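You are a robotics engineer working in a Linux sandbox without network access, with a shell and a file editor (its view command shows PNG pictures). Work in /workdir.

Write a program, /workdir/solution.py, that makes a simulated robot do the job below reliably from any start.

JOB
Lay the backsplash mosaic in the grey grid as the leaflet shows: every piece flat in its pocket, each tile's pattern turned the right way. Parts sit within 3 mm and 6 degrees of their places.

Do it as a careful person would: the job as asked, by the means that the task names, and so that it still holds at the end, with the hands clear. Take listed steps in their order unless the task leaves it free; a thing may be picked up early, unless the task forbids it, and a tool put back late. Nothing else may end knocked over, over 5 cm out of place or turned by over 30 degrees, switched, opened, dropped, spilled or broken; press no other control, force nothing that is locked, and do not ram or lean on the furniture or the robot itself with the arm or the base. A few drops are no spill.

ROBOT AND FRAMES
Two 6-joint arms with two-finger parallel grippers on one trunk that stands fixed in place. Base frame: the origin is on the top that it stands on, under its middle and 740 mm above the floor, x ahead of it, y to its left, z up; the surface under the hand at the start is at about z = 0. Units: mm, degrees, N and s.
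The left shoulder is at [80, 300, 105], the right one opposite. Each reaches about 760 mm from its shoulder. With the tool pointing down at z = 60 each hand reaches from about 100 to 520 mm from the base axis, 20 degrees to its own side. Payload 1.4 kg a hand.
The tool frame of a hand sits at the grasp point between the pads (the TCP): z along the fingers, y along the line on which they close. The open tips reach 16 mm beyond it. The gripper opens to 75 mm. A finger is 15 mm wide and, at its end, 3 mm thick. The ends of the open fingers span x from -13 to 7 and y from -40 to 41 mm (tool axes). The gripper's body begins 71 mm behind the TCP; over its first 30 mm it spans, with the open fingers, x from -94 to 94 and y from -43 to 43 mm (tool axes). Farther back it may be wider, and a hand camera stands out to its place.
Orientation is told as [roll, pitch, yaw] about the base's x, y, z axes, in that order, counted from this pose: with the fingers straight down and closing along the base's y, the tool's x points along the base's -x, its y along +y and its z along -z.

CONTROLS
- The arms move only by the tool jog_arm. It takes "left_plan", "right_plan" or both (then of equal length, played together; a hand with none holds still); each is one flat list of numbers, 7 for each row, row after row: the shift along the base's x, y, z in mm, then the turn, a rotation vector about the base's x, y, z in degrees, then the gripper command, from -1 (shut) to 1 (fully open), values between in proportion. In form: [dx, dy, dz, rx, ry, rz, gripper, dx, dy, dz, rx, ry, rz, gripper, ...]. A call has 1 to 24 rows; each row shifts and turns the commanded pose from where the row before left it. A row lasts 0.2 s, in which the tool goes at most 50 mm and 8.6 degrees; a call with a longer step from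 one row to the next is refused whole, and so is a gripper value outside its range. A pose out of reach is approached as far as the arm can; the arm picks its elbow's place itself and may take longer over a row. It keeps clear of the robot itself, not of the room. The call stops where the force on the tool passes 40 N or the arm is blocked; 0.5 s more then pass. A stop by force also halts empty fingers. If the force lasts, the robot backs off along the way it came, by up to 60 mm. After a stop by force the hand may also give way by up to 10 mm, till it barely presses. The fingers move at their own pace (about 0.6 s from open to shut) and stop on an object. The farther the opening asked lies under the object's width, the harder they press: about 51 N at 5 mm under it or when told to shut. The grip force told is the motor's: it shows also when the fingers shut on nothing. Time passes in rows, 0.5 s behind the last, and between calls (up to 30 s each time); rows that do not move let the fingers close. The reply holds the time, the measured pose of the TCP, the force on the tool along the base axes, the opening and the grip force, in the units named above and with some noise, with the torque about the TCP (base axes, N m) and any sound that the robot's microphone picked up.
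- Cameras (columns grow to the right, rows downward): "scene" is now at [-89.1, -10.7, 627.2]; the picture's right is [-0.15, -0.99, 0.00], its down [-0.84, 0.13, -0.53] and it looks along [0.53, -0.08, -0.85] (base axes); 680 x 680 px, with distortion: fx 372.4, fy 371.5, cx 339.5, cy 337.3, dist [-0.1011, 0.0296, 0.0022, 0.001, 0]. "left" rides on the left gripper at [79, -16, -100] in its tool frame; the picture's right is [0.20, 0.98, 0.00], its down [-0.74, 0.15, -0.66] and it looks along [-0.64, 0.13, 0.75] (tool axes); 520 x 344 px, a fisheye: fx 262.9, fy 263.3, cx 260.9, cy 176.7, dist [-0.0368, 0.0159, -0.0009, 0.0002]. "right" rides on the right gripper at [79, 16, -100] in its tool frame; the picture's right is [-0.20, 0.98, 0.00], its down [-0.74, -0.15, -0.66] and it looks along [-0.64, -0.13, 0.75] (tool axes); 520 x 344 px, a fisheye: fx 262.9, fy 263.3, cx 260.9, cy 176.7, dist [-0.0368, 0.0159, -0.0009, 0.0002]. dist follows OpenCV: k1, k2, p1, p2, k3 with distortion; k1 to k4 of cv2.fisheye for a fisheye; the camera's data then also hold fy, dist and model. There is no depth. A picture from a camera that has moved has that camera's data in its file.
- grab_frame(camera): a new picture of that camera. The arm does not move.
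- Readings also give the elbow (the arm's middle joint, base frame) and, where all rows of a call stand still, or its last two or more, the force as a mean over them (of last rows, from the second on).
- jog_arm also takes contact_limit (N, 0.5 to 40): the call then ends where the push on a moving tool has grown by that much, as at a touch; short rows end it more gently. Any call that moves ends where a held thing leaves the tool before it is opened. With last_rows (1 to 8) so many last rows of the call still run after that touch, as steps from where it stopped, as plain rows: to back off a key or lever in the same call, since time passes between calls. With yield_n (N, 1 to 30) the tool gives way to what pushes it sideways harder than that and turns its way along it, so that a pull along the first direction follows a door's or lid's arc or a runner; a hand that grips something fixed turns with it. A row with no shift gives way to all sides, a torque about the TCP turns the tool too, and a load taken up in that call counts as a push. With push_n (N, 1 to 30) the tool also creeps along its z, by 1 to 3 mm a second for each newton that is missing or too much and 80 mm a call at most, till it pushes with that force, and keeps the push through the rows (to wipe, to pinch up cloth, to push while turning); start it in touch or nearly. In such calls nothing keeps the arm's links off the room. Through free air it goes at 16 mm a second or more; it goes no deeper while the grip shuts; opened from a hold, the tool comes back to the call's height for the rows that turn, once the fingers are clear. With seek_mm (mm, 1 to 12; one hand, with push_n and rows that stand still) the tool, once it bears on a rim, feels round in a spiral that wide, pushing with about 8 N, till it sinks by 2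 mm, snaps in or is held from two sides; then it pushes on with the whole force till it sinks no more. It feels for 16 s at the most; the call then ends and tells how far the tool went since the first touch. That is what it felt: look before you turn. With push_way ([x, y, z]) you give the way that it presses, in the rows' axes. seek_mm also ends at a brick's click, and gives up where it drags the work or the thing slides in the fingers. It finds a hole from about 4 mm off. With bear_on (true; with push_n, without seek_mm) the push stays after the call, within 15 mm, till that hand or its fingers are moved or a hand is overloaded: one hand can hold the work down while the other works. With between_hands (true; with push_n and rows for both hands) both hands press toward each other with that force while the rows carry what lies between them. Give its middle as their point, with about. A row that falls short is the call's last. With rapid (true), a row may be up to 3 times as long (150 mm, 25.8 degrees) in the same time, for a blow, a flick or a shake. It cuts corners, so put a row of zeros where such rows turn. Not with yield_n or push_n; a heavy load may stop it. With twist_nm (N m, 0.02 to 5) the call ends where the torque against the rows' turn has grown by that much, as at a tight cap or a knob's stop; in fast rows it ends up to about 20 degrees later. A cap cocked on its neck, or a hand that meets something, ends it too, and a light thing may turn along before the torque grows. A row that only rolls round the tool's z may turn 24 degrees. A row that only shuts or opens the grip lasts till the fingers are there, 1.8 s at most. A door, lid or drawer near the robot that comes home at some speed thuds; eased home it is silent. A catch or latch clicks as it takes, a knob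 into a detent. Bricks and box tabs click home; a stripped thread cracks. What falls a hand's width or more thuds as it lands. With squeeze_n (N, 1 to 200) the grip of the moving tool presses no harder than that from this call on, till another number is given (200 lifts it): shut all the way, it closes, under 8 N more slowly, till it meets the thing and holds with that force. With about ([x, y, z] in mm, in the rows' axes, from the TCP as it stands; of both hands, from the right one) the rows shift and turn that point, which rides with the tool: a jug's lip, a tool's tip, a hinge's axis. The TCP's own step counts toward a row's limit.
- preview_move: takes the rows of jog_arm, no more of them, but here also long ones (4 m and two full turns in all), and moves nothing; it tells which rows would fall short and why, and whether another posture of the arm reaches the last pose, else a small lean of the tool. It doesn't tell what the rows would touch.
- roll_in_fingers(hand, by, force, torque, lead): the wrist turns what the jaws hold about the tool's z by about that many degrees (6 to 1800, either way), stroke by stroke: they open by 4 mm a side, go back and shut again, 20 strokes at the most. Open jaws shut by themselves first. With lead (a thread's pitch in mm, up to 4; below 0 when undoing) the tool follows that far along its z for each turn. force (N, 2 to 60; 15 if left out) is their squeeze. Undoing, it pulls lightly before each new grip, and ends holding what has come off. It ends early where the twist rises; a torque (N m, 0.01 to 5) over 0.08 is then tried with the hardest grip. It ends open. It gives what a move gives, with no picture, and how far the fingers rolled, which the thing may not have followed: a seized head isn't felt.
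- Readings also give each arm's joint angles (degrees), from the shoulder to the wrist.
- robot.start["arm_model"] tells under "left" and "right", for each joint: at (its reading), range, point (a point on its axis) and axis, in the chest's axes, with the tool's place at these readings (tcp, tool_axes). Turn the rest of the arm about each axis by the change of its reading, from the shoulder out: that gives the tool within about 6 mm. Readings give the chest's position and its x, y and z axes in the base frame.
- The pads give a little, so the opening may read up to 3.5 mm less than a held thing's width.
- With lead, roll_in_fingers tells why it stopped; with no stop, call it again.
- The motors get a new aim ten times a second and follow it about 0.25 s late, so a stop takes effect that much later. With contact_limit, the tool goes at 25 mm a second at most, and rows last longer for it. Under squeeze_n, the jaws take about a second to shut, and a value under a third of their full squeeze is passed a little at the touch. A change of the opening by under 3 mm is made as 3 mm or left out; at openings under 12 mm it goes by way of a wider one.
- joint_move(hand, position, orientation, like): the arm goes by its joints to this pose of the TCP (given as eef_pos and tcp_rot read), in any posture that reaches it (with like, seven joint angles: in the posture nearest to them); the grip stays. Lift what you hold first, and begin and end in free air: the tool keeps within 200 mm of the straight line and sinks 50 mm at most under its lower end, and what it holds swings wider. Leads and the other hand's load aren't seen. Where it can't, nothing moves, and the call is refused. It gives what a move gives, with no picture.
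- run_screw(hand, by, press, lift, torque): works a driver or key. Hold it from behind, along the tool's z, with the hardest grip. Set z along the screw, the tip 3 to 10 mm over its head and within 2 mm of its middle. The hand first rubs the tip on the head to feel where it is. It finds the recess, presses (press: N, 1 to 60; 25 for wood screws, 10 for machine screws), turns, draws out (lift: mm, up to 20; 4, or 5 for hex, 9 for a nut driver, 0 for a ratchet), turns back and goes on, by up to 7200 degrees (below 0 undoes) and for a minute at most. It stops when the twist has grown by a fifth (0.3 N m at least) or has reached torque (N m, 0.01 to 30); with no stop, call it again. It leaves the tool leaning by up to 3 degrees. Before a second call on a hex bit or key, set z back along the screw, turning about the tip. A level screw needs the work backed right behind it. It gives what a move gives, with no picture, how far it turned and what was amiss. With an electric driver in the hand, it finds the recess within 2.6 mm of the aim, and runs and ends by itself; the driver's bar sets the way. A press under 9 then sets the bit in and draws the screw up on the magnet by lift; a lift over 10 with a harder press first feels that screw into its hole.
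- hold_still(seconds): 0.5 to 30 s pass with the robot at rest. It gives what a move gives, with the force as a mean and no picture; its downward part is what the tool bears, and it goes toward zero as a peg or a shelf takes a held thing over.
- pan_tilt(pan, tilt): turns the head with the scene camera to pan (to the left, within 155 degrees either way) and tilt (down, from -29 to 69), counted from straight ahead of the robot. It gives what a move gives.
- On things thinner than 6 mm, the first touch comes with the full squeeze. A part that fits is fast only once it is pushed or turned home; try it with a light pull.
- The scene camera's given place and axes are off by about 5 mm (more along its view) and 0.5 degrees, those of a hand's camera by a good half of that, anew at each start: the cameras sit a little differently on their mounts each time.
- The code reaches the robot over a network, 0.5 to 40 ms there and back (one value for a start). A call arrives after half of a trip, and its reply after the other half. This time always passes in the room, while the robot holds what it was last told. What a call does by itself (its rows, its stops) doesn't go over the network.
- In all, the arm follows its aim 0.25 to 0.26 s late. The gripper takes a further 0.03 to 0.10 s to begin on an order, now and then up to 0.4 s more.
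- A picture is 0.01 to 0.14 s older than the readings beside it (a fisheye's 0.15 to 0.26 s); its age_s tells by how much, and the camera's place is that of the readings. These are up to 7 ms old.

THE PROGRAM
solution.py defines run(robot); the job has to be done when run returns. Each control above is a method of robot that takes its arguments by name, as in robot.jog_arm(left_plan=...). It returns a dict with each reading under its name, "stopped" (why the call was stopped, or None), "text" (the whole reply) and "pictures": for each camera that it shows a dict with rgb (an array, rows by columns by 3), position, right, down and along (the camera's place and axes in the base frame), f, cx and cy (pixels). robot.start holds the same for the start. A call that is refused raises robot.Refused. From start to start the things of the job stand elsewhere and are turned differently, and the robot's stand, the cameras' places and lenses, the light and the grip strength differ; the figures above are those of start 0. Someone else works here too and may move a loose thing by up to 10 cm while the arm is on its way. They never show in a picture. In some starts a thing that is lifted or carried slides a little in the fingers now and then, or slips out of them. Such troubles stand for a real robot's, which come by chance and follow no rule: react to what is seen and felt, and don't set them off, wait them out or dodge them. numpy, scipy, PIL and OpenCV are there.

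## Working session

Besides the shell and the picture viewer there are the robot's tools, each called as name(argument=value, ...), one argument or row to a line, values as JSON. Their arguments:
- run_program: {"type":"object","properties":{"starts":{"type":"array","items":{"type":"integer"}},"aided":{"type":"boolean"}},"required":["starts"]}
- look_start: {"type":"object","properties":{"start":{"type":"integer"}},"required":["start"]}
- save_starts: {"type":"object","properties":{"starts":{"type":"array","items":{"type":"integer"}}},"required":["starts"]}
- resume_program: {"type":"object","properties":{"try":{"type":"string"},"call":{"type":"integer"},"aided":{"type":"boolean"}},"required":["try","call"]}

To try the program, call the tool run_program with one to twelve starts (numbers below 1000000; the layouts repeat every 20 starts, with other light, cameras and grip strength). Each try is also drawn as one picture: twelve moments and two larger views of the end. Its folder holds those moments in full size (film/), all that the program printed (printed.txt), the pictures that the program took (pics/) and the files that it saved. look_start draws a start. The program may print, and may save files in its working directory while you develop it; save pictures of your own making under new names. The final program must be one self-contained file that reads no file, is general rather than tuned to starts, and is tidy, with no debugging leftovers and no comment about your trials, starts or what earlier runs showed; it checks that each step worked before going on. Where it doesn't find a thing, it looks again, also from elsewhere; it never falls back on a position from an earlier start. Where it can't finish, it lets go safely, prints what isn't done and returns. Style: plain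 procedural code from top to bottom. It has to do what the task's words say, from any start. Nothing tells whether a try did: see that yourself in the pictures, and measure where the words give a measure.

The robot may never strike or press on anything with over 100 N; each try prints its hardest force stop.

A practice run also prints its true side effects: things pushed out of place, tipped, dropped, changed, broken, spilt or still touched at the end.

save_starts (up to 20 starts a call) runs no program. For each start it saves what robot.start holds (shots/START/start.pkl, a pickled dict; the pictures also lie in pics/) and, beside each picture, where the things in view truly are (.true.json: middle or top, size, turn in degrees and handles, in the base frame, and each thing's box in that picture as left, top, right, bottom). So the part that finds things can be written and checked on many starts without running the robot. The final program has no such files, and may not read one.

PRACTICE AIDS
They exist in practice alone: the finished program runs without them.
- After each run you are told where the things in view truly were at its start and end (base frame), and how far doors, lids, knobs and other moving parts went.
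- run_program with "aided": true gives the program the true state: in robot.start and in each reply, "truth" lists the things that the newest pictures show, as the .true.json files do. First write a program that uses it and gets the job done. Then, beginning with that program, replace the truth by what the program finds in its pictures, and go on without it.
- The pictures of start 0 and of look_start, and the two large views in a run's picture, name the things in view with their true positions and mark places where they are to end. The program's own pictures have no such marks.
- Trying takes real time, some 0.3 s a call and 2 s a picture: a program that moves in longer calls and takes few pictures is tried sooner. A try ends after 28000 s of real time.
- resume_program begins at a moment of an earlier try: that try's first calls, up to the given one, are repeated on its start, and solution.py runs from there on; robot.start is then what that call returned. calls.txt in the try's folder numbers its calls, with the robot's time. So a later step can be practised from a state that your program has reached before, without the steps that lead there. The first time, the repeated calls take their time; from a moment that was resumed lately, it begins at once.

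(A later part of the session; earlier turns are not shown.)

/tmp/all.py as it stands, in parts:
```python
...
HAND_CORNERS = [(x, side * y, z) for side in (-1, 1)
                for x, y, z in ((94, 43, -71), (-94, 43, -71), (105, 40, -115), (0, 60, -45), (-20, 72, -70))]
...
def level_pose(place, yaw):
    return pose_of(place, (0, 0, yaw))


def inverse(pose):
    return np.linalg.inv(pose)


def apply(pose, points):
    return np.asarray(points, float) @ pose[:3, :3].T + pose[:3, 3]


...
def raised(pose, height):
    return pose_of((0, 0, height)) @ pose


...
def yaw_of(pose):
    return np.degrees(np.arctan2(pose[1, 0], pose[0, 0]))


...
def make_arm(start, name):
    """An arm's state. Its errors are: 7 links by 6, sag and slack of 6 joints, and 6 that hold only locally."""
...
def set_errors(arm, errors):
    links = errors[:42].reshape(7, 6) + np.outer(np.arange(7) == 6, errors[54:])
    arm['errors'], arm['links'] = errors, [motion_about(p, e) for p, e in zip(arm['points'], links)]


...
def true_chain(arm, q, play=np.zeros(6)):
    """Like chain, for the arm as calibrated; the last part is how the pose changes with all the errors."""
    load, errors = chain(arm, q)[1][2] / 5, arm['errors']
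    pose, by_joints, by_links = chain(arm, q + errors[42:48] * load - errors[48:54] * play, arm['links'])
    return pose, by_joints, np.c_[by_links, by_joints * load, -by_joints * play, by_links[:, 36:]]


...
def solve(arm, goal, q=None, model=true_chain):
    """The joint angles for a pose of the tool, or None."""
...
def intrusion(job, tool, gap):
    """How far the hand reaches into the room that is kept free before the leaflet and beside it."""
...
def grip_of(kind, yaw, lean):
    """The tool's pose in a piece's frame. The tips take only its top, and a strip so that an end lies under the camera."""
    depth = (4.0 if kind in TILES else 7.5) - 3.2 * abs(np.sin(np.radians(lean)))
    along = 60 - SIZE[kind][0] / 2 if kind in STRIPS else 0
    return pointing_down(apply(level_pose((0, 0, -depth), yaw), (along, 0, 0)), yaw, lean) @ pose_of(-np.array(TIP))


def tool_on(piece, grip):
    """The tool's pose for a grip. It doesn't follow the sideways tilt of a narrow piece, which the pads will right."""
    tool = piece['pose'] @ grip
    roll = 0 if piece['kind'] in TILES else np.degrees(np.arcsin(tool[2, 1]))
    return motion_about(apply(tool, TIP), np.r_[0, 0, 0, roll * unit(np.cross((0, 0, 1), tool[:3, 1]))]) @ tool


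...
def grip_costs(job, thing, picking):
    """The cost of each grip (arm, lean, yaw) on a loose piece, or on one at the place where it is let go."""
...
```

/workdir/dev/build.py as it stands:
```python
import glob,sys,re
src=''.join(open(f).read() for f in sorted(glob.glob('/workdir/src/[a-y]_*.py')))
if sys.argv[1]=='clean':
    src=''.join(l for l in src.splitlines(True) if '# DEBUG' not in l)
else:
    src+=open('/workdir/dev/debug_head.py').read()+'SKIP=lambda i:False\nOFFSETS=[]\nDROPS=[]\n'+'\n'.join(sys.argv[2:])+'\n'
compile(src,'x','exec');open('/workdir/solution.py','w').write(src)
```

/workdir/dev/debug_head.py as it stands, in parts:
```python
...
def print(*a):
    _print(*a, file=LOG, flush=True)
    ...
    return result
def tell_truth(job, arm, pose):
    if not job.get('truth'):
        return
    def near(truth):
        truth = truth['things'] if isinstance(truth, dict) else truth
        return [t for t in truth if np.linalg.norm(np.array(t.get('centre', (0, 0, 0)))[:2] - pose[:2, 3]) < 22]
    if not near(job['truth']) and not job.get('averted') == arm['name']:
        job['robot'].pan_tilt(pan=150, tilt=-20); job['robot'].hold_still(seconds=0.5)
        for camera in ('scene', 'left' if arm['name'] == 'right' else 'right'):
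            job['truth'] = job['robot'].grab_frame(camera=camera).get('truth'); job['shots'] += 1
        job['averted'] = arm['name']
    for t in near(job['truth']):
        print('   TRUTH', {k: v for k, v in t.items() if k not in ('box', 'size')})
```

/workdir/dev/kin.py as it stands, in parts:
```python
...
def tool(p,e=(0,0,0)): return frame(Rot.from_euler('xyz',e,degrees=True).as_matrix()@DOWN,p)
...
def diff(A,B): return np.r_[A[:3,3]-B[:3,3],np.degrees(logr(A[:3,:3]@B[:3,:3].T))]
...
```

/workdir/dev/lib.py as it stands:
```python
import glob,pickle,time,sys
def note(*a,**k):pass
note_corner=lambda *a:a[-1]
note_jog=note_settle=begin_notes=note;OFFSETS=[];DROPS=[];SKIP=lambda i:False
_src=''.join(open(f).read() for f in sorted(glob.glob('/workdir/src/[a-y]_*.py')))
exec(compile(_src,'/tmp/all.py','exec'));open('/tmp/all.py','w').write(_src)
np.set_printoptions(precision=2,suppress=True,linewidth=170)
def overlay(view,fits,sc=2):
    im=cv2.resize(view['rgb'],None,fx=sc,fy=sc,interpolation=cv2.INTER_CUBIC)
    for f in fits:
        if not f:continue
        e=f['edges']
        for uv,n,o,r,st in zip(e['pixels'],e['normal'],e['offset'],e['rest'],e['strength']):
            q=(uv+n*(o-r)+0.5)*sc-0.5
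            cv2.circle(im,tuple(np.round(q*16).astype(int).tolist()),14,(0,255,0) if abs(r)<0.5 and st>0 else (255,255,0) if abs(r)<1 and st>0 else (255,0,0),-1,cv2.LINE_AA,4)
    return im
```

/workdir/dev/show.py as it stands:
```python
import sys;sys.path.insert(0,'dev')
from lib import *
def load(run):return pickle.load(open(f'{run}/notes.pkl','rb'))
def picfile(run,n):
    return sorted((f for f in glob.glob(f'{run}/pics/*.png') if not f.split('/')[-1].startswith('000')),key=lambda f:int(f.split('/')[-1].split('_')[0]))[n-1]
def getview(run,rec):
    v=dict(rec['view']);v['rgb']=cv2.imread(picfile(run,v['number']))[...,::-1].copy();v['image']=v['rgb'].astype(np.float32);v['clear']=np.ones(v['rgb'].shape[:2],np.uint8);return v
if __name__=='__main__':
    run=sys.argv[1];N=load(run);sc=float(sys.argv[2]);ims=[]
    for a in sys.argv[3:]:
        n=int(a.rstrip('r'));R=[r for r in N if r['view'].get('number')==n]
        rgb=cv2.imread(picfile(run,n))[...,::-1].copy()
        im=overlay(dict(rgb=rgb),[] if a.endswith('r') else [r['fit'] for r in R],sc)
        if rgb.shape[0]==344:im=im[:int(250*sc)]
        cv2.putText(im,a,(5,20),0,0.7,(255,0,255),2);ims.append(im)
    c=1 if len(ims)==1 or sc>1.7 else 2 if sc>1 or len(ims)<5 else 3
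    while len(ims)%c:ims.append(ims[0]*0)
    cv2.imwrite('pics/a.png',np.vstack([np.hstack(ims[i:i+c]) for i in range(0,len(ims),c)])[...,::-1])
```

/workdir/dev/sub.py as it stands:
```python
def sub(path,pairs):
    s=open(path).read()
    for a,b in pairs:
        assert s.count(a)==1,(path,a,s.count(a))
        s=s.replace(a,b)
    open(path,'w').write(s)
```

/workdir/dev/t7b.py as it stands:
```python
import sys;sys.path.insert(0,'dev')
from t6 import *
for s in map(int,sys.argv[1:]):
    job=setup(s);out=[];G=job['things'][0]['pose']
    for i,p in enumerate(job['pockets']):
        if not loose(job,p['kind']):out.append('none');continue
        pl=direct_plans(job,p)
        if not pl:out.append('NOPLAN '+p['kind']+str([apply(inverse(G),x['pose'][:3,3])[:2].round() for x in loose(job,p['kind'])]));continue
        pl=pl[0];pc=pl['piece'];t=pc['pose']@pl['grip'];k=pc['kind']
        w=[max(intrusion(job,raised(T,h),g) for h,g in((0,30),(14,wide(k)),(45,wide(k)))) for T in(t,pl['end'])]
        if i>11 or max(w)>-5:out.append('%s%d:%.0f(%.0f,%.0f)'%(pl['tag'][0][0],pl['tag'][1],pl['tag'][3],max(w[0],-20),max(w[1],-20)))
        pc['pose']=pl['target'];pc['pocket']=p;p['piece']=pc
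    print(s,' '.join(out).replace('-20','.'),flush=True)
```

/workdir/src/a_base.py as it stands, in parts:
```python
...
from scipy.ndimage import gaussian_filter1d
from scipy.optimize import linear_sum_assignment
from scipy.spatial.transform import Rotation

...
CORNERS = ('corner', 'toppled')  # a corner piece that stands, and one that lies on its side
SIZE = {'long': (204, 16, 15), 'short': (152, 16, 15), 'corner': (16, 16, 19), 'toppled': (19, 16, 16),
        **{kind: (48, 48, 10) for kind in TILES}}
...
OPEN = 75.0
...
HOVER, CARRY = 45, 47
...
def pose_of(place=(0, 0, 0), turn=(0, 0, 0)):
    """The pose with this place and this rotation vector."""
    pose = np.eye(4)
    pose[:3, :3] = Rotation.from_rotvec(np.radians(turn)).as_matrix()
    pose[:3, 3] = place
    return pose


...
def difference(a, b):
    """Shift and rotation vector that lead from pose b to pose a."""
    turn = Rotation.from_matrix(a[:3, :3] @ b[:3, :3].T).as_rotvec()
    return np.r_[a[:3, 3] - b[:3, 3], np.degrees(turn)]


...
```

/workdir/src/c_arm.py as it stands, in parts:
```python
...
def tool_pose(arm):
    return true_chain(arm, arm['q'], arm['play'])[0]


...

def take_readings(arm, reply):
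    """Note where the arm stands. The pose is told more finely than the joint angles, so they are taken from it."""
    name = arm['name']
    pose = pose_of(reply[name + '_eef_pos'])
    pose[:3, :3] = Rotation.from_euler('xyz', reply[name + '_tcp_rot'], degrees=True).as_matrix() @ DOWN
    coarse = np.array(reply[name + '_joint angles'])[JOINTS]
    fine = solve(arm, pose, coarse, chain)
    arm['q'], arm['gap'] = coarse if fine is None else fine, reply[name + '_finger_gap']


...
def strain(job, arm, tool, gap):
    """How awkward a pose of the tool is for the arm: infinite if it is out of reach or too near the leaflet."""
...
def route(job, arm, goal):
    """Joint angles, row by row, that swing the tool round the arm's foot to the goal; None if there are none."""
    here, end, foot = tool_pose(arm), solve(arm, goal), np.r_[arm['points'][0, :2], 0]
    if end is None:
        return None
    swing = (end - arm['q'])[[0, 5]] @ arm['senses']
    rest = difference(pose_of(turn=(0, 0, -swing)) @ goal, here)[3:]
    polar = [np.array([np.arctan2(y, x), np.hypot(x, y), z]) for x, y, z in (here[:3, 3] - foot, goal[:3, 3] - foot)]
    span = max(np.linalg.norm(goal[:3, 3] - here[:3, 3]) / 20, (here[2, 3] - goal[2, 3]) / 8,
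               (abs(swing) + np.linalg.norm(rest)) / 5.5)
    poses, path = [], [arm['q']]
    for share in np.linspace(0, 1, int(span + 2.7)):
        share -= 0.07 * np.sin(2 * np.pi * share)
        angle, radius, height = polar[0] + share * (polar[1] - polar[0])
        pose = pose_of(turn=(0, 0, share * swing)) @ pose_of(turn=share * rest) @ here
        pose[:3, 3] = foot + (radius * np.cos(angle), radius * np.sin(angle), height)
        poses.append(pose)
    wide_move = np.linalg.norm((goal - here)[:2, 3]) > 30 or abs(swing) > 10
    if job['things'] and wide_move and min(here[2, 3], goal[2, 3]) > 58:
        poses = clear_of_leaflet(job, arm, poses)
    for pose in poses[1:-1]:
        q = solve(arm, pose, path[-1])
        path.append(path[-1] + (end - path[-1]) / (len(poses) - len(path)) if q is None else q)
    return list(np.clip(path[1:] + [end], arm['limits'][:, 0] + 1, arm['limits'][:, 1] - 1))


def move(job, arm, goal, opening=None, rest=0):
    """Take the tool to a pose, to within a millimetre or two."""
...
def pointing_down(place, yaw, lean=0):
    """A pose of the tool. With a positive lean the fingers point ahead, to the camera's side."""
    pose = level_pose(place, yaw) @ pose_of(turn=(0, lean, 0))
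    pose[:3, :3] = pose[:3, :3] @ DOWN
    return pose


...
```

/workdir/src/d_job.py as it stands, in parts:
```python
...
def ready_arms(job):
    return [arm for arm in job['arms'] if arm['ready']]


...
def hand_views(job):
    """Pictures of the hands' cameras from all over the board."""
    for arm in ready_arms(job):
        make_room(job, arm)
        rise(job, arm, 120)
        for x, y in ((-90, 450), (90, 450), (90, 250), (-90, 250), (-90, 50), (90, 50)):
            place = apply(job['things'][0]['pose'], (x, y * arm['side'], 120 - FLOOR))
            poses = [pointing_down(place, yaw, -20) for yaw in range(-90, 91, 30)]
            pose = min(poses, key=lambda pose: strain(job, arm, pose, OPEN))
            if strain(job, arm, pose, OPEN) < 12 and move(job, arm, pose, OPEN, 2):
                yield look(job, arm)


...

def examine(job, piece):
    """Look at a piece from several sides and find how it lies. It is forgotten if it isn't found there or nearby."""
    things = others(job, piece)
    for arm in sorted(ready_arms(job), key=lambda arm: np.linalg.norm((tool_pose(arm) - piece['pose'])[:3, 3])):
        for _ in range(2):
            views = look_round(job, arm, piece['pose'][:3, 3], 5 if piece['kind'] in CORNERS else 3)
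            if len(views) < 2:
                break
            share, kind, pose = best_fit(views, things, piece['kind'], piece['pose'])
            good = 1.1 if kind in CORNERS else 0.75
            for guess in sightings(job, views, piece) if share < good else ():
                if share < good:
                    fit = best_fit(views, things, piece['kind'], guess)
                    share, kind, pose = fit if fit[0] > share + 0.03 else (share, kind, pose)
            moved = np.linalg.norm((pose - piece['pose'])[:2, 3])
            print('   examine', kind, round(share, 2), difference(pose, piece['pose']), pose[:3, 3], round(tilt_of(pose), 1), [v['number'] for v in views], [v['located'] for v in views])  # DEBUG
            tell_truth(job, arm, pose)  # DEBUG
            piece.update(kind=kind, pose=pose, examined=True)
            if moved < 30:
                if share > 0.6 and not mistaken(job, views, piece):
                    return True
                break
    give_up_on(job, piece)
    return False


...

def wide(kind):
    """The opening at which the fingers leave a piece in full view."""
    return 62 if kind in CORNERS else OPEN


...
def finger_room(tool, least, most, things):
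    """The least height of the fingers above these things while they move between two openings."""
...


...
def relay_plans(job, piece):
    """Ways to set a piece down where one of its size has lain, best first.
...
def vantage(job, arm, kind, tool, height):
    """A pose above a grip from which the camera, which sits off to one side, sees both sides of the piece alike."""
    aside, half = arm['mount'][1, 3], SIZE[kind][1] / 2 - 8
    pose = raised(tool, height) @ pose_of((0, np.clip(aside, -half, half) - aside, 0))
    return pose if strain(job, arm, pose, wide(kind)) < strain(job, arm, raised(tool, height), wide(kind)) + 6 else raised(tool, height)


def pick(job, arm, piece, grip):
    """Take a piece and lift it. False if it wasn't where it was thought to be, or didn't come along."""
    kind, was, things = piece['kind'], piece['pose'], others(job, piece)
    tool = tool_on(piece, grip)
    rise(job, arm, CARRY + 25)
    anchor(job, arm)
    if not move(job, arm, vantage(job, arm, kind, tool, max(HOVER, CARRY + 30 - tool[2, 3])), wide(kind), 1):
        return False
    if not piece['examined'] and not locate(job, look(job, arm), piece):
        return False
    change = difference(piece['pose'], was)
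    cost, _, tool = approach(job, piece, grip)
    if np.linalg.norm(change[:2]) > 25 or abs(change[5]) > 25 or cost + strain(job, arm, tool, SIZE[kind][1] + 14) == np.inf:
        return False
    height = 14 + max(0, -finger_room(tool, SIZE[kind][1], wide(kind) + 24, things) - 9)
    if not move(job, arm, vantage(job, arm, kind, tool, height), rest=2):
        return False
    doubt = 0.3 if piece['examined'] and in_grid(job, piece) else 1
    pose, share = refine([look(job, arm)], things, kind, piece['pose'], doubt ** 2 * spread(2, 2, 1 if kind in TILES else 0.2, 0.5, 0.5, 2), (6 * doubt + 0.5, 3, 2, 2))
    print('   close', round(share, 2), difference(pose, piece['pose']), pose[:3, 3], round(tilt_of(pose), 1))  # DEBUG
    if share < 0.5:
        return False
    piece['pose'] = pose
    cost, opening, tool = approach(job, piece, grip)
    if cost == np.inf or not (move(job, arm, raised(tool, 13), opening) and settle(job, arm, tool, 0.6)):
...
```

```bash
cd /workdir; cat > dev/z4.py <<'E'
import sys;sys.path.insert(0,'dev')
from show import *
run=sys.argv[1];n0,n1=map(int,sys.argv[2:4])
N=load(run);J=pickle.load(open(run+'/jogs.pkl','rb'))
g=[r for r in N if r['tag']=='grid' and n0<=r['view']['number']<=n1]
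st=pickle.load(open('shots/%d/start.pkl'%(int(run.split('start')[1])%20),'rb'))
things=[t for t in g[0]['things']]
job=dict(things=things)
i0=max(i for i,j in enumerate(J) if np.allclose(j['q'],g[0]['arm']['q']));i1=max(i for i,j in enumerate(J) if np.allclose(j['q'],g[-1]['arm']['q']))
def desc(T):
    yaw=np.degrees(np.arctan2(-T[0,1],T[1,1]));l=np.degrees(np.arcsin(-(level_pose((0,0,0),-yaw)@T)[0,2]))
    return '(%4.0f %4.0f %3.0f y%4.0f l%3.0f i%3.0f)'%(*T[:3,3],yaw,l,intrusion(job,T,75))
for j in J[i0:i1+1]:
    arm=make_arm(st,j['arm']);e=[r for r in g if r['arm']['name']==j['arm']]
    if e:set_errors(arm,e[-1]['arm']['errors'])
    P=[true_chain(arm,q)[0] for q in j['aims']]
    seen=[r['view']['number'] for r in g if np.allclose(j['q'],r['arm']['q'])]
    print(j['arm'][0],seen,j['stopped'] and j['stopped'][:30],j['q'].round(),j['force'],len(P),'minz %.0f maxi %.0f'%(min(T[2,3] for T in P),max(intrusion(job,T,75) for T in P)))
    print('     ',' '.join(desc(T) for T in P[::max(1,len(P)//4)]+P[-1:]))
E
OMP_NUM_THREADS=1 python3 dev/z4.py runs/016_start0 39 41;echo; OMP_NUM_THREADS=1 python3 dev/z4.py runs/016_start0 75 79; echo;OMP_NUM_THREADS=1 python3 dev/z4.py runs/016_start3 28 31;echo; OMP_NUM_THREADS=1 python3 dev/z4.py runs/016_start2 26 27; grep STOP runs/016_start{0,2,3}/log.txt | cut -c1-250
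```

```text
r [39, 39] None [51. 52. 44. 55. 98. 10.] [0.9, 0.8, 0.5] 5 minz 65 maxi -33
      ( 429  117  65 y  42 l-28 i-33) ( 427  125  65 y  40 l-29 i-36) ( 424  132  65 y  38 l-30 i-39) ( 424  132  65 y  38 l-30 i-39) ( 424  132  65 y  38 l-30 i-39) ( 424  132  65 y  38 l-30 i-39)
r [40, 40] None [ 51.  48.  51.  57.  73. -35.] [-2.1, -1.9, -0.4] 14 minz 64 maxi -42
      ( 419  130  64 y  42 l-29 i-42) ( 407  130  64 y  57 l-29 i-48) ( 399  131  64 y  67 l-29 i-55) ( 388  131  64 y  82 l-30 i-64) ( 382  131  64 y  89 l-30 i-68) ( 382  131  64 y  89 l-30 i-68)
r [] None [46. 61. 30. 73. 76. 44.] [0.5, 2.1, 1.1] 24 minz 62 maxi -51
      ( 383  133  69 y  86 l-30 i-69) ( 387  134  68 y  70 l-24 i-67) ( 384  133  64 y  49 l-20 i-69) ( 379  135  62 y  25 l-12 i-58) ( 381  137  63 y   3 l -1 i-51)
r [41] None [ 39.  56.  46.  68.  63. 112.] [-2.2, -2.5, -0.5] 22 minz 64 maxi -14
      ( 382  138  64 y  -2 l  1 i-51) ( 389  140  67 y -25 l 13 i-40) ( 402  140  69 y -46 l 23 i-23) ( 414  132  69 y -66 l 28 i-16) ( 424  132  69 y -72 l 31 i-14) ( 424  132  69 y -72 l 31 i-14)

r [75] None [ 20.  35.  73.  73.  92. -24.] [3.1, 0.8, 0.7] 14 minz 67 maxi -16
      ( 430 -185  67 y  -3 l -1 i-22) ( 430 -185  67 y  12 l -1 i-18) ( 430 -184  67 y  23 l -1 i-16) ( 430 -184  67 y  37 l -1 i-18) ( 430 -184  67 y  44 l -1 i-20) ( 430 -184  67 y  44 l -1 i-20)
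r [76] None [ 24.  28.  83.  69.  92. -70.] [-0.4, -0.4, 0.2] 14 minz 66 maxi -21
      ( 431 -185  66 y  47 l -0 i-21) ( 431 -184  67 y  62 l -0 i-30) ( 430 -184  67 y  73 l -0 i-29) ( 430 -184  67 y  87 l -0 i-29) ( 430 -183  67 y  94 l -0 i-29) ( 430 -183  67 y  94 l -0 i-29)
r [77, 77] None [  35.   14.  114.   43.  120. -112.] [1.9, 0.9, -0.2] 18 minz 67 maxi -28
      ( 431 -186  67 y  96 l  1 i-28) ( 431 -185  68 y 106 l  8 i-28) ( 431 -185  68 y 123 l 18 i-31) ( 431 -184  68 y 138 l 27 i-35) ( 430 -184  69 y 144 l 31 i-37) ( 430 -184  69 y 144 l 31 i-37)
r [] None [21. 43. 62. 87. 94. -9.] [1.2, 0.7, -0.2] 24 minz 60 maxi -6
      ( 429 -185  68 y 140 l 30 i-37) ( 429 -185  67 y 123 l 27 i-32) ( 430 -184  67 y  97 l 23 i-29) ( 437 -177  60 y  61 l 15 i -6) ( 407 -183  64 y  28 l 12 i-13)
r [78] None [11. 26. 86. 68. 91. 76.] [2.7, 1.2, 0.3] 23 minz 66 maxi -15
      ( 405 -184  66 y  21 l 12 i-16) ( 416 -185  66 y -10 l  7 i-16) ( 422 -185  67 y -35 l  4 i-16) ( 430 -185  67 y -53 l  1 i-23) ( 431 -185  67 y -67 l -1 i-29) ( 431 -185  67 y -67 l -1 i-29)
r [] None [11. 26. 85. 69. 91. 76.] [-0.2, 0.8, -1.0] 1 minz 73 maxi -35
      ( 427 -184  73 y -66 l  0 i-35) ( 427 -184  73 y -66 l  0 i-35)
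r [] None [ 19.  36.  67.  77.  91. -22.] [1.6, 0.0, -0.5] 24 minz 72 maxi -18
      ( 429 -184  72 y -62 l  0 i-34) ( 431 -185  75 y -37 l -0 i-20) ( 433 -187  78 y  -9 l -0 i-21) ( 435 -188  80 y  13 l -0 i-20) ( 437 -190  84 y  41 l -0 i-22)
r [] None [ 20.  35.  69.  77.  91. -35.] [3.1, 1.3, 0.0] 5 minz 84 maxi -23
      ( 437 -190  84 y  45 l -0 i-23) ( 437 -190  85 y  48 l -0 i-25) ( 437 -190  85 y  52 l -0 i-28) ( 438 -190  85 y  54 l -0 i-30) ( 438 -190  85 y  54 l -0 i-30) ( 438 -190  85 y  54 l -0 i-30)
r [79] None [ 20.  35.  75.  71.  91. -35.] [-0.4, -0.6, 0.5] 7 minz 52 maxi -12
      ( 439 -191  78 y  54 l -0 i-24) ( 439 -191  71 y  54 l -0 i-21) ( 438 -191  63 y  54 l -0 i-17) ( 438 -191  56 y  54 l -0 i-14) ( 438 -191  52 y  54 l -0 i-12) ( 438 -191  52 y  54 l -0 i-12) ( 438 -191  52 y  54 l -0 i-12) ( 438 -191  52 y  54 l -0 i-12)

r [28] None [-16.  26.  86.  59.  63. -73.] [-2.7, 0.9, 0.7] 22 minz 64 maxi -18
      ( 453 -378  64 y   7 l-29 i-23) ( 435 -378  64 y  25 l-29 i-46) ( 426 -378  64 y  45 l-30 i-34) ( 432 -379  65 y  57 l-30 i-27) ( 464 -379  64 y  57 l-30 i-18) ( 464 -379  64 y  57 l-30 i-18)
r [] None [   2.   16.  104.   56.  105. -108.] [2.8, 0.8, -0.9] 24 minz 66 maxi -19
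      ( 456 -382  66 y  58 l-29 i-25) ( 425 -382  66 y  61 l-27 i-28) ( 424 -381  66 y  77 l-12 i-21) ( 424 -379  67 y  99 l  7 i-19) ( 425 -379  67 y 108 l 16 i-19)
r [29, 29] None [   2.   16.  105.   55.  106. -109.] [0.8, 0.2, -1.0] 3 minz 67 maxi -18
      ( 426 -379  67 y 108 l 16 i-18) ( 426 -379  67 y 108 l 16 i-18) ( 426 -379  67 y 108 l 16 i-18) ( 426 -379  67 y 108 l 16 i-18)
r [] None [ -8.  42.  70.  87.  97. -16.] [-2.7, 0.1, -0.3] 24 minz 58 maxi -10
      ( 422 -377  64 y 107 l 14 i-20) ( 421 -377  64 y  89 l 16 i-20) ( 401 -376  64 y  62 l 18 i-17) ( 369 -376  65 y  23 l 21 i-17) ( 383 -378  58 y   6 l 19 i-10)
r [] None [-28.  34.  85.  73.  64.  66.] [1.6, -0.5, 0.3] 24 minz 52 maxi -1
      ( 389 -378  55 y   2 l 18 i -6) ( 384 -381  52 y -19 l 19 i -9) ( 398 -382  57 y -57 l 24 i-29) ( 424 -377  66 y -84 l 29 i-19) ( 423 -377  66 y-100 l 30 i-20)
r [30] None [-26.  40.  74.  74.  63.  72.] [-2.5, 1.5, 0.0] 9 minz 66 maxi -14
      ( 423 -377  66 y-103 l 30 i-20) ( 435 -377  66 y-103 l 30 i-14) ( 451 -377  66 y-103 l 30 i-14) ( 467 -377  66 y-103 l 30 i-14) ( 467 -377  66 y-103 l 30 i-14) ( 467 -377  66 y-103 l 30 i-14)
r [31, 31] None [-15.  31.  79.  70.  92.  35.] [-0.9, 0.8, -0.9] 23 minz 66 maxi -17
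      ( 457 -380  66 y-102 l 29 i-17) ( 421 -380  66 y-100 l 28 i-22) ( 421 -380  66 y -84 l 18 i-21) ( 424 -380  66 y -62 l  5 i-21) ( 425 -379  67 y -52 l -1 i-22) ( 425 -379  67 y -52 l -1 i-22)

r [26] None [  51.   28.   93.   43.  116. -112.] [1.9, 2.1, -0.4] 21 minz 67 maxi -36
      ( 448   -2  67 y 117 l-13 i-36) ( 448   -2  67 y 129 l -3 i-40) ( 447   -1  68 y 147 l 13 i-60) ( 446   -1  69 y 161 l 26 i-67) ( 446   -1  69 y 166 l 31 i-70) ( 446   -1  69 y 166 l 31 i-70)
r [] None [ 45.  65.  18.  79.  88. -42.] [-0.9, -1.0, 0.4] 24 minz 57 maxi -26
      ( 446   -1  66 y 163 l 28 i-67) ( 452   15  66 y 149 l 20 i-56) ( 479   56  66 y 131 l  9 i-29) ( 466   54  58 y 109 l -1 i-32) ( 471   76  57 y  90 l-13 i-26)
r [27, 27] None [ 43.  62.  24.  63.  78. -14.] [-1.6, -1.8, -0.4] 10 minz 58 maxi -23
      ( 472   80  58 y  87 l-16 i-25) ( 474   90  59 y  80 l-21 i-24) ( 477  100  62 y  74 l-25 i-24) ( 479  111  66 y  68 l-29 i-23) ( 480  116  68 y  65 l-31 i-24) ( 480  116  68 y  65 l-31 i-24)
```

```bash
cd /workdir; cat > dev/z5.py <<'E'
import sys;sys.path.insert(0,'dev')
from show import *
def rebuild(run,n):
    N=load(run);g=[r for r in N if r['tag']=='grid' and r['view']['number']<=n]
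    st=pickle.load(open('shots/%d/start.pkl'%(int(run.split('start')[1])%20),'rb'))
    job=dict(arms=[make_arm(st,x) for x in('left','right')],doubts=[],spots=[],things=[dict(t,tried=[],examined=True,pocket=t['pocket'] or None) for t in g[-1]['things']])
    for a in job['arms']:
        e=[r for r in g if r['arm']['name']==a['name']][-1]['arm'];set_errors(a,e['errors']);a.update(ready=True,q=e['q'],mount=e['mount'])
    return job
if __name__=='__main__':
    job=rebuild('runs/016_start10',80);print(job['arms'][0]['limits'].T)
    p=[t for t in job['things'] if t['kind']=='toppled'][0];print(p['pose'],yaw_of(p['pose']),apply(inverse(job['things'][1]['pose']),p['pose'][:3,3]))
    print(grip_costs(job,p,True))
    for yaw,lean in product((0,180),(-30,-14,0,14,30)):
        T=tool_on(p,grip_of('toppled',yaw,lean));a=job['arms'][0];q=solve(a,T)
        print(yaw,lean,[round(intrusion(job,raised(T,h),g)) for h,g in((0,30),(14,62),(45,62))],q,round(apply(T,HAND_CORNERS)[:,2].min()))
E
OMP_NUM_THREADS=1 python3 dev/z5.py
```

```text
[[-148.  -88.   14.  -88.    2. -118.]
 [ 173.  118.  175.   88.  178.  118.]]
[[  1.    -0.05   0.   529.84]
 [  0.05   1.    -0.    92.64]
 [  0.     0.     1.    16.48]
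 [  0.     0.     0.     1.  ]] 2.958616278924153 [-127.89  236.63   -5.19]
{}
0 -30 [-1, 10, -5] [ 25.88  39.69  76.05  38.09 103.78  27.61] 39
0 -14 [26, 19, 3] [23.07 59.78 36.87 71.49 95.76 27.46] 69
0 0 [35, 32, 26] None 70
0 14 [43, 38, 33] None 69
0 30 [64, 57, 42] None 39
180 -30 [76, 69, 53] None 39
180 -14 [39, 34, 32] None 69
180 0 [32, 31, 25] [  25.4    51.11   53.88   75.83   89.79 -149.66] 70
180 14 [26, 19, 4] [  28.11   37.71   81.1    49.87   97.08 -147.65] 69
180 30 [0, 10, -5] [  31.33   29.88  102.41   22.89  106.42 -147.32] 39
```

```bash
cd /workdir; cat > /tmp/e2.py <<'E'
import sys;sys.path.insert(0,'/workdir/dev')
from sub import sub
sub('src/a_base.py',[("import linear_sum_assignment\n","import linear_sum_assignment, lsq_linear\n")])
sub('src/c_arm.py',[
("""def take_readings(arm, reply):""","""def nearest(arm, goal, q, limits):
    \"\"\"Joint angles near q and within these limits for a pose of the tool. If there are none, its turn gives way.\"\"\"
    weights = np.diag([1, 1, 1, 0.2, 0.2, 0.2])
    for _ in range(5):
        pose, by_joints, _ = true_chain(arm, q)
        wanted = np.r_[weights @ difference(goal, pose), np.zeros(6)]
        q = q + lsq_linear(np.vstack([weights @ by_joints, 0.05 * np.eye(6)]), wanted, limits.T - q, 'bvls').x
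    return q


def take_readings(arm, reply):"""),
("""    for pose in poses[1:-1]:
        q = solve(arm, pose, path[-1])
        path.append(path[-1] + (end - path[-1]) / (len(poses) - len(path)) if q is None else q)
    return list(np.clip(path[1:] + [end], arm['limits'][:, 0] + 1, arm['limits'][:, 1] - 1))
""","""    limits = arm['limits'] + (1.5, -1.5)
    limits[2, 0] = max(limits[2, 0], min(35, arm['q'][2], end[2]))
    for pose in poses[1:-1]:
        path.append(nearest(arm, pose, path[-1], limits))
    return path[1:] + [np.clip(end, *limits.T)]
"""),
])
sub('src/d_job.py',[
("""    for arm in sorted(ready_arms(job), key=lambda arm: np.linalg.norm((tool_pose(arm) - piece['pose'])[:3, 3])):
""","""    for arm in sorted(ready_arms(job), key=lambda arm: effort(arm, piece['pose'][:3, 3])):
"""),
("""def examine(job, piece):""","""def effort(arm, place):
    return np.linalg.norm(arm['points'][0] - place) + 0.3 * np.linalg.norm(tool_pose(arm)[:3, 3] - place)


def examine(job, piece):"""),
("""def wide(kind):
    \"\"\"The opening at which the fingers leave a piece in full view.\"\"\"
    return 62 if kind in CORNERS else OPEN
""","""def wide(job, kind, tool):
    \"\"\"The opening at which the fingers leave a piece in full view, or less if the leaflet is too near this grip.\"\"\"
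    gaps = np.linspace(62 if kind in CORNERS else OPEN, SIZE[kind][1] + 14, 4)
    bearable = max(-3, intrusion(job, raised(tool, 14), gaps[-1]) + 1)
    return next(gap for gap in gaps if intrusion(job, raised(tool, 14), gap) <= bearable)
"""),
("""        for arm in ready_arms(job):
            cost = extra + (lean / 10) ** 2
            for height, gap in ((0, SIZE[kind][1] + 14), (14, wide(kind)), (HOVER, wide(kind))):
""","""        opening = wide(job, kind, tool)
        for arm in ready_arms(job):
            cost = extra + (lean / 10) ** 2 + 0.2 * (OPEN - opening)
            for height, gap in ((0, SIZE[kind][1] + 14), (14, opening), (HOVER, opening)):
"""),
("""    pose = raised(tool, height) @ pose_of((0, np.clip(aside, -half, half) - aside, 0))
    return pose if strain(job, arm, pose, wide(kind)) < strain(job, arm, raised(tool, height), wide(kind)) + 6 else raised(tool, height)
""","""    above, gap = raised(tool, height), wide(job, kind, tool)
    shifted = above @ pose_of((0, np.clip(aside, -half, half) - aside, 0))
    return shifted if strain(job, arm, shifted, gap) < strain(job, arm, above, gap) + 6 else above
"""),
("""max(HOVER, CARRY + 30 - tool[2, 3])), wide(kind), 1):""","""max(HOVER, CARRY + 30 - tool[2, 3])), wide(job, kind, tool), 1):"""),
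("""    height = 14 + max(0, -finger_room(tool, SIZE[kind][1], wide(kind) + 24, things) - 9)
    if not move(job, arm, vantage(job, arm, kind, tool, height), rest=2):
""","""    gap = wide(job, kind, tool)
    height = 14 + max(0, -finger_room(tool, SIZE[kind][1], gap + 24, things) - 9)
    if not move(job, arm, vantage(job, arm, kind, tool, height), gap, 2):
"""),
("tell_truth(job, arm, pose)","tell_truth(job, arm, pose, views)"),
])
s=open('dev/debug_head.py').read()
s=s[:s.index('def tell_truth')]+'''def tell_truth(job, arm, pose, views):
    if not job.get('truth'):
        return
    def near(truth):
        truth = truth['things'] if isinstance(truth, dict) else truth
        return [t for t in truth if np.linalg.norm(np.array(t.get('centre', (0, 0, 0)))[:2] - pose[:2, 3]) < 22]
    seen = [t for v in views for t in near(v['truth'])][-1:]
    if not seen:
        job['robot'].pan_tilt(pan=150, tilt=-20); job['robot'].hold_still(seconds=0.5)
        for camera in ('scene', 'left' if arm['name'] == 'right' else 'right'):
            job['truth'] = job['robot'].grab_frame(camera=camera).get('truth'); job['shots'] += 1
        seen = near(job['truth'])
    for t in seen:
        print('   TRUTH', *[v for k, v in t.items() if k not in ('box', 'size')])
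'''
open('dev/debug_head.py','w').write(s)
E
python3 /tmp/e2.py; sed -i "s/(14,wide(k)),(45,wide(k))/(14,wide(job,k,T)),(45,wide(job,k,T))/" dev/t7b.py; cat > dev/z6.py <<'E'
import sys;sys.path.insert(0,'dev')
from z5 import *
job=rebuild('runs/016_start10',80)
p=[t for t in job['things'] if t['kind']=='toppled'][0]
job['spots']=[dict(kind='corner',pose=level_pose(x,y)) for x,y in(((468,15,31),-7),((431,-460,31),5),((451,-357,31),12))]
print(grip_costs(job,p,True));print([(x['tag'],x['spot'][:3,3]) for x in relay_plans(job,p)])
# route fidelity on random station pairs
rng=np.random.default_rng(0);t=time.time();worst=[]
for k in range(150):
    arm=job['arms'][k%2];place=np.array([rng.uniform(200,520),rng.uniform(-200,450)*arm['side'],66])
    P=[pointing_down(place+np.r_[rng.uniform(-40,0),0,0],rng.uniform(-150,150),rng.choice([0,-15,15,-30,30])) for _ in range(12)]
    P=[x for x in P if strain(job,arm,x,75)<16 and intrusion(job,x,75)<-8]
    if len(P)<2:continue
    arm['q']=solve(arm,P[0]);path=route(job,arm,P[1]);T=[true_chain(arm,q)[0] for q in path]
    worst.append((min(x[2,3] for x in T),max(intrusion(job,x,75) for x in T),np.abs(np.diff([arm['q']]+path,axis=0)).max(),len(path)))
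w=np.array(worst);print(len(w),time.time()-t);print(np.percentile(w,[0,5,50,95,100],axis=0))
E
OMP_NUM_THREADS=1 python3 dev/z6.py
```

```text
{('left', -30, 0): np.float64(24.317304370866708)}
[(('left', -30, 0, 39.1), array([468.,  15.,  31.])), (('left', -30, 0, 54.6), array([529.84,  92.64,  19.48]))]
127 8.944652080535889
[[  65.86 -272.94    1.82    2.  ]
 [  65.99 -245.43    3.02    5.  ]
 [  66.   -127.66    5.47   20.  ]
 [  66.    -18.82    7.29   43.  ]
 [  66.    -10.94    8.27   49.  ]]
```

```bash
cd /workdir; (OMP_NUM_THREADS=1 timeout 560 python3 dev/t7b.py 0 1 2 3 4 5 6 7 8 9 > /tmp/p1.txt &  OMP_NUM_THREADS=1 timeout 560 python3 dev/t7b.py 10 11 12 13 14 15 16 17 18 19 > /tmp/p2.txt; wait); cat /tmp/p1.txt /tmp/p2.txt; python3 dev/build.py debug "SKIP=lambda i:i<16" "ATTEMPTS=5"
```

```text
0 l0:2(.,.) none l-7:6(.,.) none l0:40(.,.) r0:32(.,.) l0:25(.,.) r14:18(0,.)
1 none r7:9(-3,.) none l0:3(.,.) none l-22:22(.,.) none r0:37(-15,.) r0:29(-8,.) l0:19(.,.) r14:12(.,.)
2 l0:3(.,.) none l-22:18(.,.) none l-22:72(-1,.) r-22:47(.,.) l-14:30(-7,.) r-14:17(0,.)
3 l0:3(.,.) none l-14:20(.,.) none l-7:44(.,.) r-22:34(-1,.) l0:15(.,.) r0:8(-13,.)
4 l0:3(.,.) none l-30:31(.,.) none r-7:34(-14,.) r-7:24(-14,.) l-7:17(.,.) r7:9(.,.)
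5 l0:3(.,.) none l-22:20(.,.) none l-14:37(.,.) r0:22(-18,.) l-7:15(.,.) r0:8(-13,.)
6 l0:3(.,.) none l-14:15(.,.) none l-7:32(.,.) r0:22(.,.) l0:16(.,.) r7:9(-9,.)
7 l0:3(.,.) none l-14:20(.,.) none l-14:34(-16,.) r0:21(.,.) l0:15(.,.) r7:8(-14,.)
8 l0:3(.,.) none l-22:18(.,.) none l-14:34(.,.) r0:21(.,.) l0:14(.,.) r0:7(.,.)
9 l0:2(.,.) none l-7:6(.,.) none l0:32(.,.) r0:23(.,.) l7:16(-12,.) r0:7(.,.)
10 l0:3(.,.) none l-22:20(.,.) none l-30:65(2,.) r0:30(.,.) l-22:24(.,.) r0:7(.,.)
11 none none l0:3(.,.) none l-22:24(.,.) none r-7:35(-17,.) r0:26(.,.) l0:19(.,.) r7:12(.,.)
12 l0:3(.,.) none l-22:18(.,.) none l-14:36(.,.) r0:22(.,.) l-7:15(.,.) r0:7(-13,.)
13 l0:2(.,.) none l-7:9(.,.) none l0:30(-10,.) r0:20(.,.) l0:14(.,.) r0:7(-17,.)
14 l0:3(.,.) none l-14:28(.,.) none l-7:31(-18,.) r0:21(-13,.) l0:15(.,.) r7:8(.,.)
15 l0:3(.,.) none l-30:29(.,.) none l-22:43(.,.) r-7:24(-16,.) l0:16(-18,.) r0:8(.,.)
16 l0:3(.,.) none l-30:29(.,.) none l-14:38(.,.) r-7:24(-16,.) l-7:16(.,.) r0:8(.,.)
17 l0:3(.,.) none l-22:18(.,.) none l-14:46(-18,.) r-22:33(.,.) l-7:15(.,.) r0:7(-19,.)
18 l0:3(.,.) none l-30:29(.,.) none l-14:38(.,.) r-7:24(-16,.) l-7:16(.,.) r0:8(-14,.)
19 l0:3(.,.) none l-22:23(.,.) none r-14:35(.,.) r0:22(-19,.) l0:15(.,.) r7:9(-15,.)
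```

run_program(
  starts=[10,3,0,17],
  aided=true,
)

```text
start 10: the program ran to its end; ended at 890 s after 355 calls; force stops 0; side effects: none; picture: runs/017_start10/film.png
truly, at the start (base frame, mm): blue tile middle [230.0, 75.0, 24.0], turned -93.0 degrees; yellow tile middle [230.0, -385.0, 24.0], turned -178.0 degrees; yellow tile middle [315.0, 155.0, 24.0], turned -89.0 degrees; blue tile middle [230.0, -305.0, 24.0], turned -92.0 degrees; green tile middle [400.0, -305.0, 24.0], turned -87.0 degrees; red tile middle [315.0, -385.0, 24.0], turned 93.0 degrees; red tile middle [400.0, 155.0, 24.0], turned -2.0 degrees; green tile middle [315.0, -305.0, 24.0], turned 89.0 degrees; blue tile middle [230.0, 155.0, 24.0], turned -177.0 degrees; yellow tile middle [315.0, 75.0, 24.0], turned -1.0 degrees; yellow tile middle [400.0, -385.0, 24.0], turned 179.0 degrees; blue tile middle [400.0, 75.0, 24.0], turned 88.0 degrees; long border strip middle [335.0, 280.0, 27.0], turned 0.0 degrees; short border strip middle [335.0, 230.0, 27.0], turned 0.0 degrees; long border strip middle [335.0, -510.0, 27.0], turned 0.0 degrees; short border strip middle [335.0, -460.0, 27.0], turned 0.0 degrees
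truly, at the end (base frame, mm): blue tile middle [230.0, 75.0, 24.0], turned -93.0 degrees; green tile middle [400.0, -305.0, 24.0], turned -87.0 degrees; red tile middle [315.0, -385.0, 24.0], turned 93.0 degrees; green tile middle [315.0, -305.0, 24.0], turned 89.0 degrees; yellow tile middle [315.0, 75.0, 24.0], turned -1.0 degrees; yellow tile middle [400.0, -385.0, 24.0], turned 179.0 degrees; blue tile middle [400.0, 75.0, 24.0], turned 88.0 degrees; long border strip middle [335.0, -510.0, 27.0], turned 0.0 degrees; short border strip middle [335.0, -460.0, 27.0], turned 0.0 degrees; corner tile middle [423.0, -1.0, 26.0], turned 0.0 degrees; corner tile middle [247.0, -1.0, 26.0], turned 178.0 degrees; corner tile middle [423.0, -229.0, 26.0], turned 0.0 degrees; purple t-shirt middle [287.0, -708.0, 44.0], its own corners (two of the hem, then the upper outer ends) [[295.0, -802.0, 3.0], [269.0, -698.0, 2.0], [416.0, -789.0, 12.0], [228.0, -777.0, 1.0]], the middle of its top edge [319.0, -598.0, 5.0], 12% lying open
real 1032 cpu 159 empty []

start 3: the program ran to its end; ended at 1120 s after 399 calls; force stops 0; side effects: none; picture: runs/017_start3/film.png
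truly, at the start (base frame, mm): blue tile middle [180.0, 75.0, 24.0], turned -93.0 degrees; yellow tile middle [180.0, -385.0, 24.0], turned -178.0 degrees; yellow tile middle [265.0, 155.0, 24.0], turned -89.0 degrees; blue tile middle [180.0, -305.0, 24.0], turned -92.0 degrees; green tile middle [350.0, -305.0, 24.0], turned -87.0 degrees; red tile middle [265.0, -385.0, 24.0], turned 93.0 degrees; red tile middle [350.0, 155.0, 24.0], turned -2.0 degrees; green tile middle [265.0, -305.0, 24.0], turned 89.0 degrees; blue tile middle [180.0, 155.0, 24.0], turned -177.0 degrees; yellow tile middle [265.0, 75.0, 24.0], turned -1.0 degrees; yellow tile middle [350.0, -385.0, 24.0], turned 179.0 degrees; blue tile middle [350.0, 75.0, 24.0], turned 88.0 degrees; long border strip middle [285.0, 280.0, 27.0], turned 0.0 degrees; short border strip middle [285.0, 230.0, 27.0], turned 0.0 degrees; long border strip middle [285.0, -510.0, 27.0], turned 0.0 degrees; short border strip middle [285.0, -460.0, 27.0], turned 0.0 degrees
truly, at the end (base frame, mm): blue tile middle [180.0, 75.0, 24.0], turned -93.0 degrees; green tile middle [350.0, -305.0, 24.0], turned -87.0 degrees; red tile middle [265.0, -385.0, 24.0], turned 93.0 degrees; green tile middle [265.0, -305.0, 24.0], turned 89.0 degrees; yellow tile middle [265.0, 75.0, 24.0], turned -1.0 degrees; yellow tile middle [350.0, -385.0, 24.0], turned 179.0 degrees; blue tile middle [350.0, 75.0, 24.0], turned 88.0 degrees; long border strip middle [285.0, -510.0, 27.0], turned 0.0 degrees; short border strip middle [285.0, -460.0, 27.0], turned 0.0 degrees; corner tile middle [373.0, -1.0, 26.0], turned -91.0 degrees; corner tile middle [197.0, -1.0, 26.0], turned -89.0 degrees; corner tile middle [373.0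, -229.0, 26.0], turned -89.0 degrees; purple t-shirt middle [244.0, -705.0, 41.0], its own corners (two of the hem, then the upper outer ends) [[245.0, -802.0, 3.0], [218.0, -697.0, 2.0], [367.0, -788.0, 12.0], [178.0, -777.0, 1.0]], the middle of its top edge [271.0, -597.0, 4.0], 12% lying open
real 1325 cpu 199 empty [19]

start 0: the program ran to its end; ended at 732 s after 306 calls; force stops 0; side effects: none; picture: runs/017_start0/film.png
truly, at the start (base frame, mm): blue tile middle [180.0, 125.0, 24.0], turned -93.0 degrees; yellow tile middle [180.0, -335.0, 24.0], turned -178.0 degrees; yellow tile middle [265.0, 205.0, 24.0], turned -89.0 degrees; blue tile middle [180.0, -255.0, 24.0], turned -92.0 degrees; green tile middle [350.0, -255.0, 24.0], turned -87.0 degrees; red tile middle [265.0, -335.0, 24.0], turned 93.0 degrees; red tile middle [350.0, 205.0, 24.0], turned -2.0 degrees; green tile middle [265.0, -255.0, 24.0], turned 89.0 degrees; blue tile middle [180.0, 205.0, 24.0], turned -177.0 degrees; yellow tile middle [265.0, 125.0, 24.0], turned -1.0 degrees; yellow tile middle [350.0, -335.0, 24.0], turned 179.0 degrees; blue tile middle [350.0, 125.0, 24.0], turned 88.0 degrees; long border strip middle [285.0, 330.0, 27.0], turned 0.0 degrees; short border strip middle [285.0, 280.0, 27.0], turned 0.0 degrees; long border strip middle [285.0, -460.0, 27.0], turned 0.0 degrees; short border strip middle [285.0, -410.0, 27.0], turned 0.0 degrees
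truly, at the end (base frame, mm): blue tile middle [180.0, 125.0, 24.0], turned -93.0 degrees; yellow tile middle [180.0, -335.0, 24.0], turned -178.0 degrees; green tile middle [350.0, -255.0, 24.0], turned -87.0 degrees; red tile middle [265.0, -335.0, 24.0], turned 93.0 degrees; green tile middle [265.0, -255.0, 24.0], turned 89.0 degrees; yellow tile middle [265.0, 125.0, 24.0], turned -1.0 degrees; yellow tile middle [350.0, -335.0, 24.0], turned 179.0 degrees; blue tile middle [350.0, 125.0, 24.0], turned 88.0 degrees; long border strip middle [285.0, -460.0, 27.0], turned 0.0 degrees; short border strip middle [285.0, -410.0, 27.0], turned 0.0 degrees; corner tile middle [197.0, 49.0, 26.0], turned -91.0 degrees; corner tile middle [373.0, 49.0, 26.0], turned 0.0 degrees; corner tile middle [373.0, -179.0, 26.0], turned 180.0 degrees; purple t-shirt middle [277.0, -640.0, 37.0], its own corners (two of the hem, then the upper outer ends) [[247.0, -753.0, 2.0], [222.0, -641.0, 2.0], [366.0, -735.0, 14.0], [177.0, -729.0, 1.0]], the middle of its top edge [272.0, -545.0, 3.0], 14% lying open
real 1065 cpu 93 empty []

start 17: the program ran to its end; ended at 656 s after 292 calls; force stops 0; side effects: none; picture: runs/017_start17/film.png
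truly, at the start (base frame, mm): blue tile middle [230.0, 75.0, 24.0], turned -93.0 degrees; yellow tile middle [230.0, -385.0, 24.0], turned -178.0 degrees; yellow tile middle [315.0, 155.0, 24.0], turned -89.0 degrees; blue tile middle [230.0, -305.0, 24.0], turned -92.0 degrees; green tile middle [400.0, -305.0, 24.0], turned -87.0 degrees; red tile middle [315.0, -385.0, 24.0], turned 93.0 degrees; red tile middle [400.0, 155.0, 24.0], turned -2.0 degrees; green tile middle [315.0, -305.0, 24.0], turned 89.0 degrees; blue tile middle [230.0, 155.0, 24.0], turned -177.0 degrees; yellow tile middle [315.0, 75.0, 24.0], turned -1.0 degrees; yellow tile middle [400.0, -385.0, 24.0], turned 179.0 degrees; blue tile middle [400.0, 75.0, 24.0], turned 88.0 degrees; long border strip middle [335.0, 280.0, 27.0], turned 0.0 degrees; short border strip middle [335.0, 230.0, 27.0], turned 0.0 degrees; long border strip middle [335.0, -510.0, 27.0], turned 0.0 degrees; short border strip middle [335.0, -460.0, 27.0], turned 0.0 degrees
truly, at the end (base frame, mm): blue tile middle [230.0, 75.0, 24.0], turned -93.0 degrees; green tile middle [400.0, -305.0, 24.0], turned -87.0 degrees; red tile middle [315.0, -385.0, 24.0], turned 93.0 degrees; green tile middle [315.0, -305.0, 24.0], turned 89.0 degrees; yellow tile middle [315.0, 75.0, 24.0], turned -1.0 degrees; yellow tile middle [400.0, -385.0, 24.0], turned 179.0 degrees; blue tile middle [400.0, 75.0, 24.0], turned 88.0 degrees; long border strip middle [335.0, -510.0, 27.0], turned 0.0 degrees; short border strip middle [335.0, -460.0, 27.0], turned 0.0 degrees; corner tile middle [424.0, -1.0, 26.0], turned 90.0 degrees; corner tile middle [247.0, -1.0, 26.0], turned 0.0 degrees; corner tile middle [424.0, -229.0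, 26.0], turned -180.0 degrees; purple t-shirt middle [293.0, -707.0, 42.0], its own corners (two of the hem, then the upper outer ends) [[295.0, -802.0, 3.0], [268.0, -697.0, 2.0], [418.0, -787.0, 12.0], [228.0, -777.0, 1.0]], the middle of its top edge [320.0, -598.0, 5.0], 12% lying open
real 841 cpu 76 empty []
```

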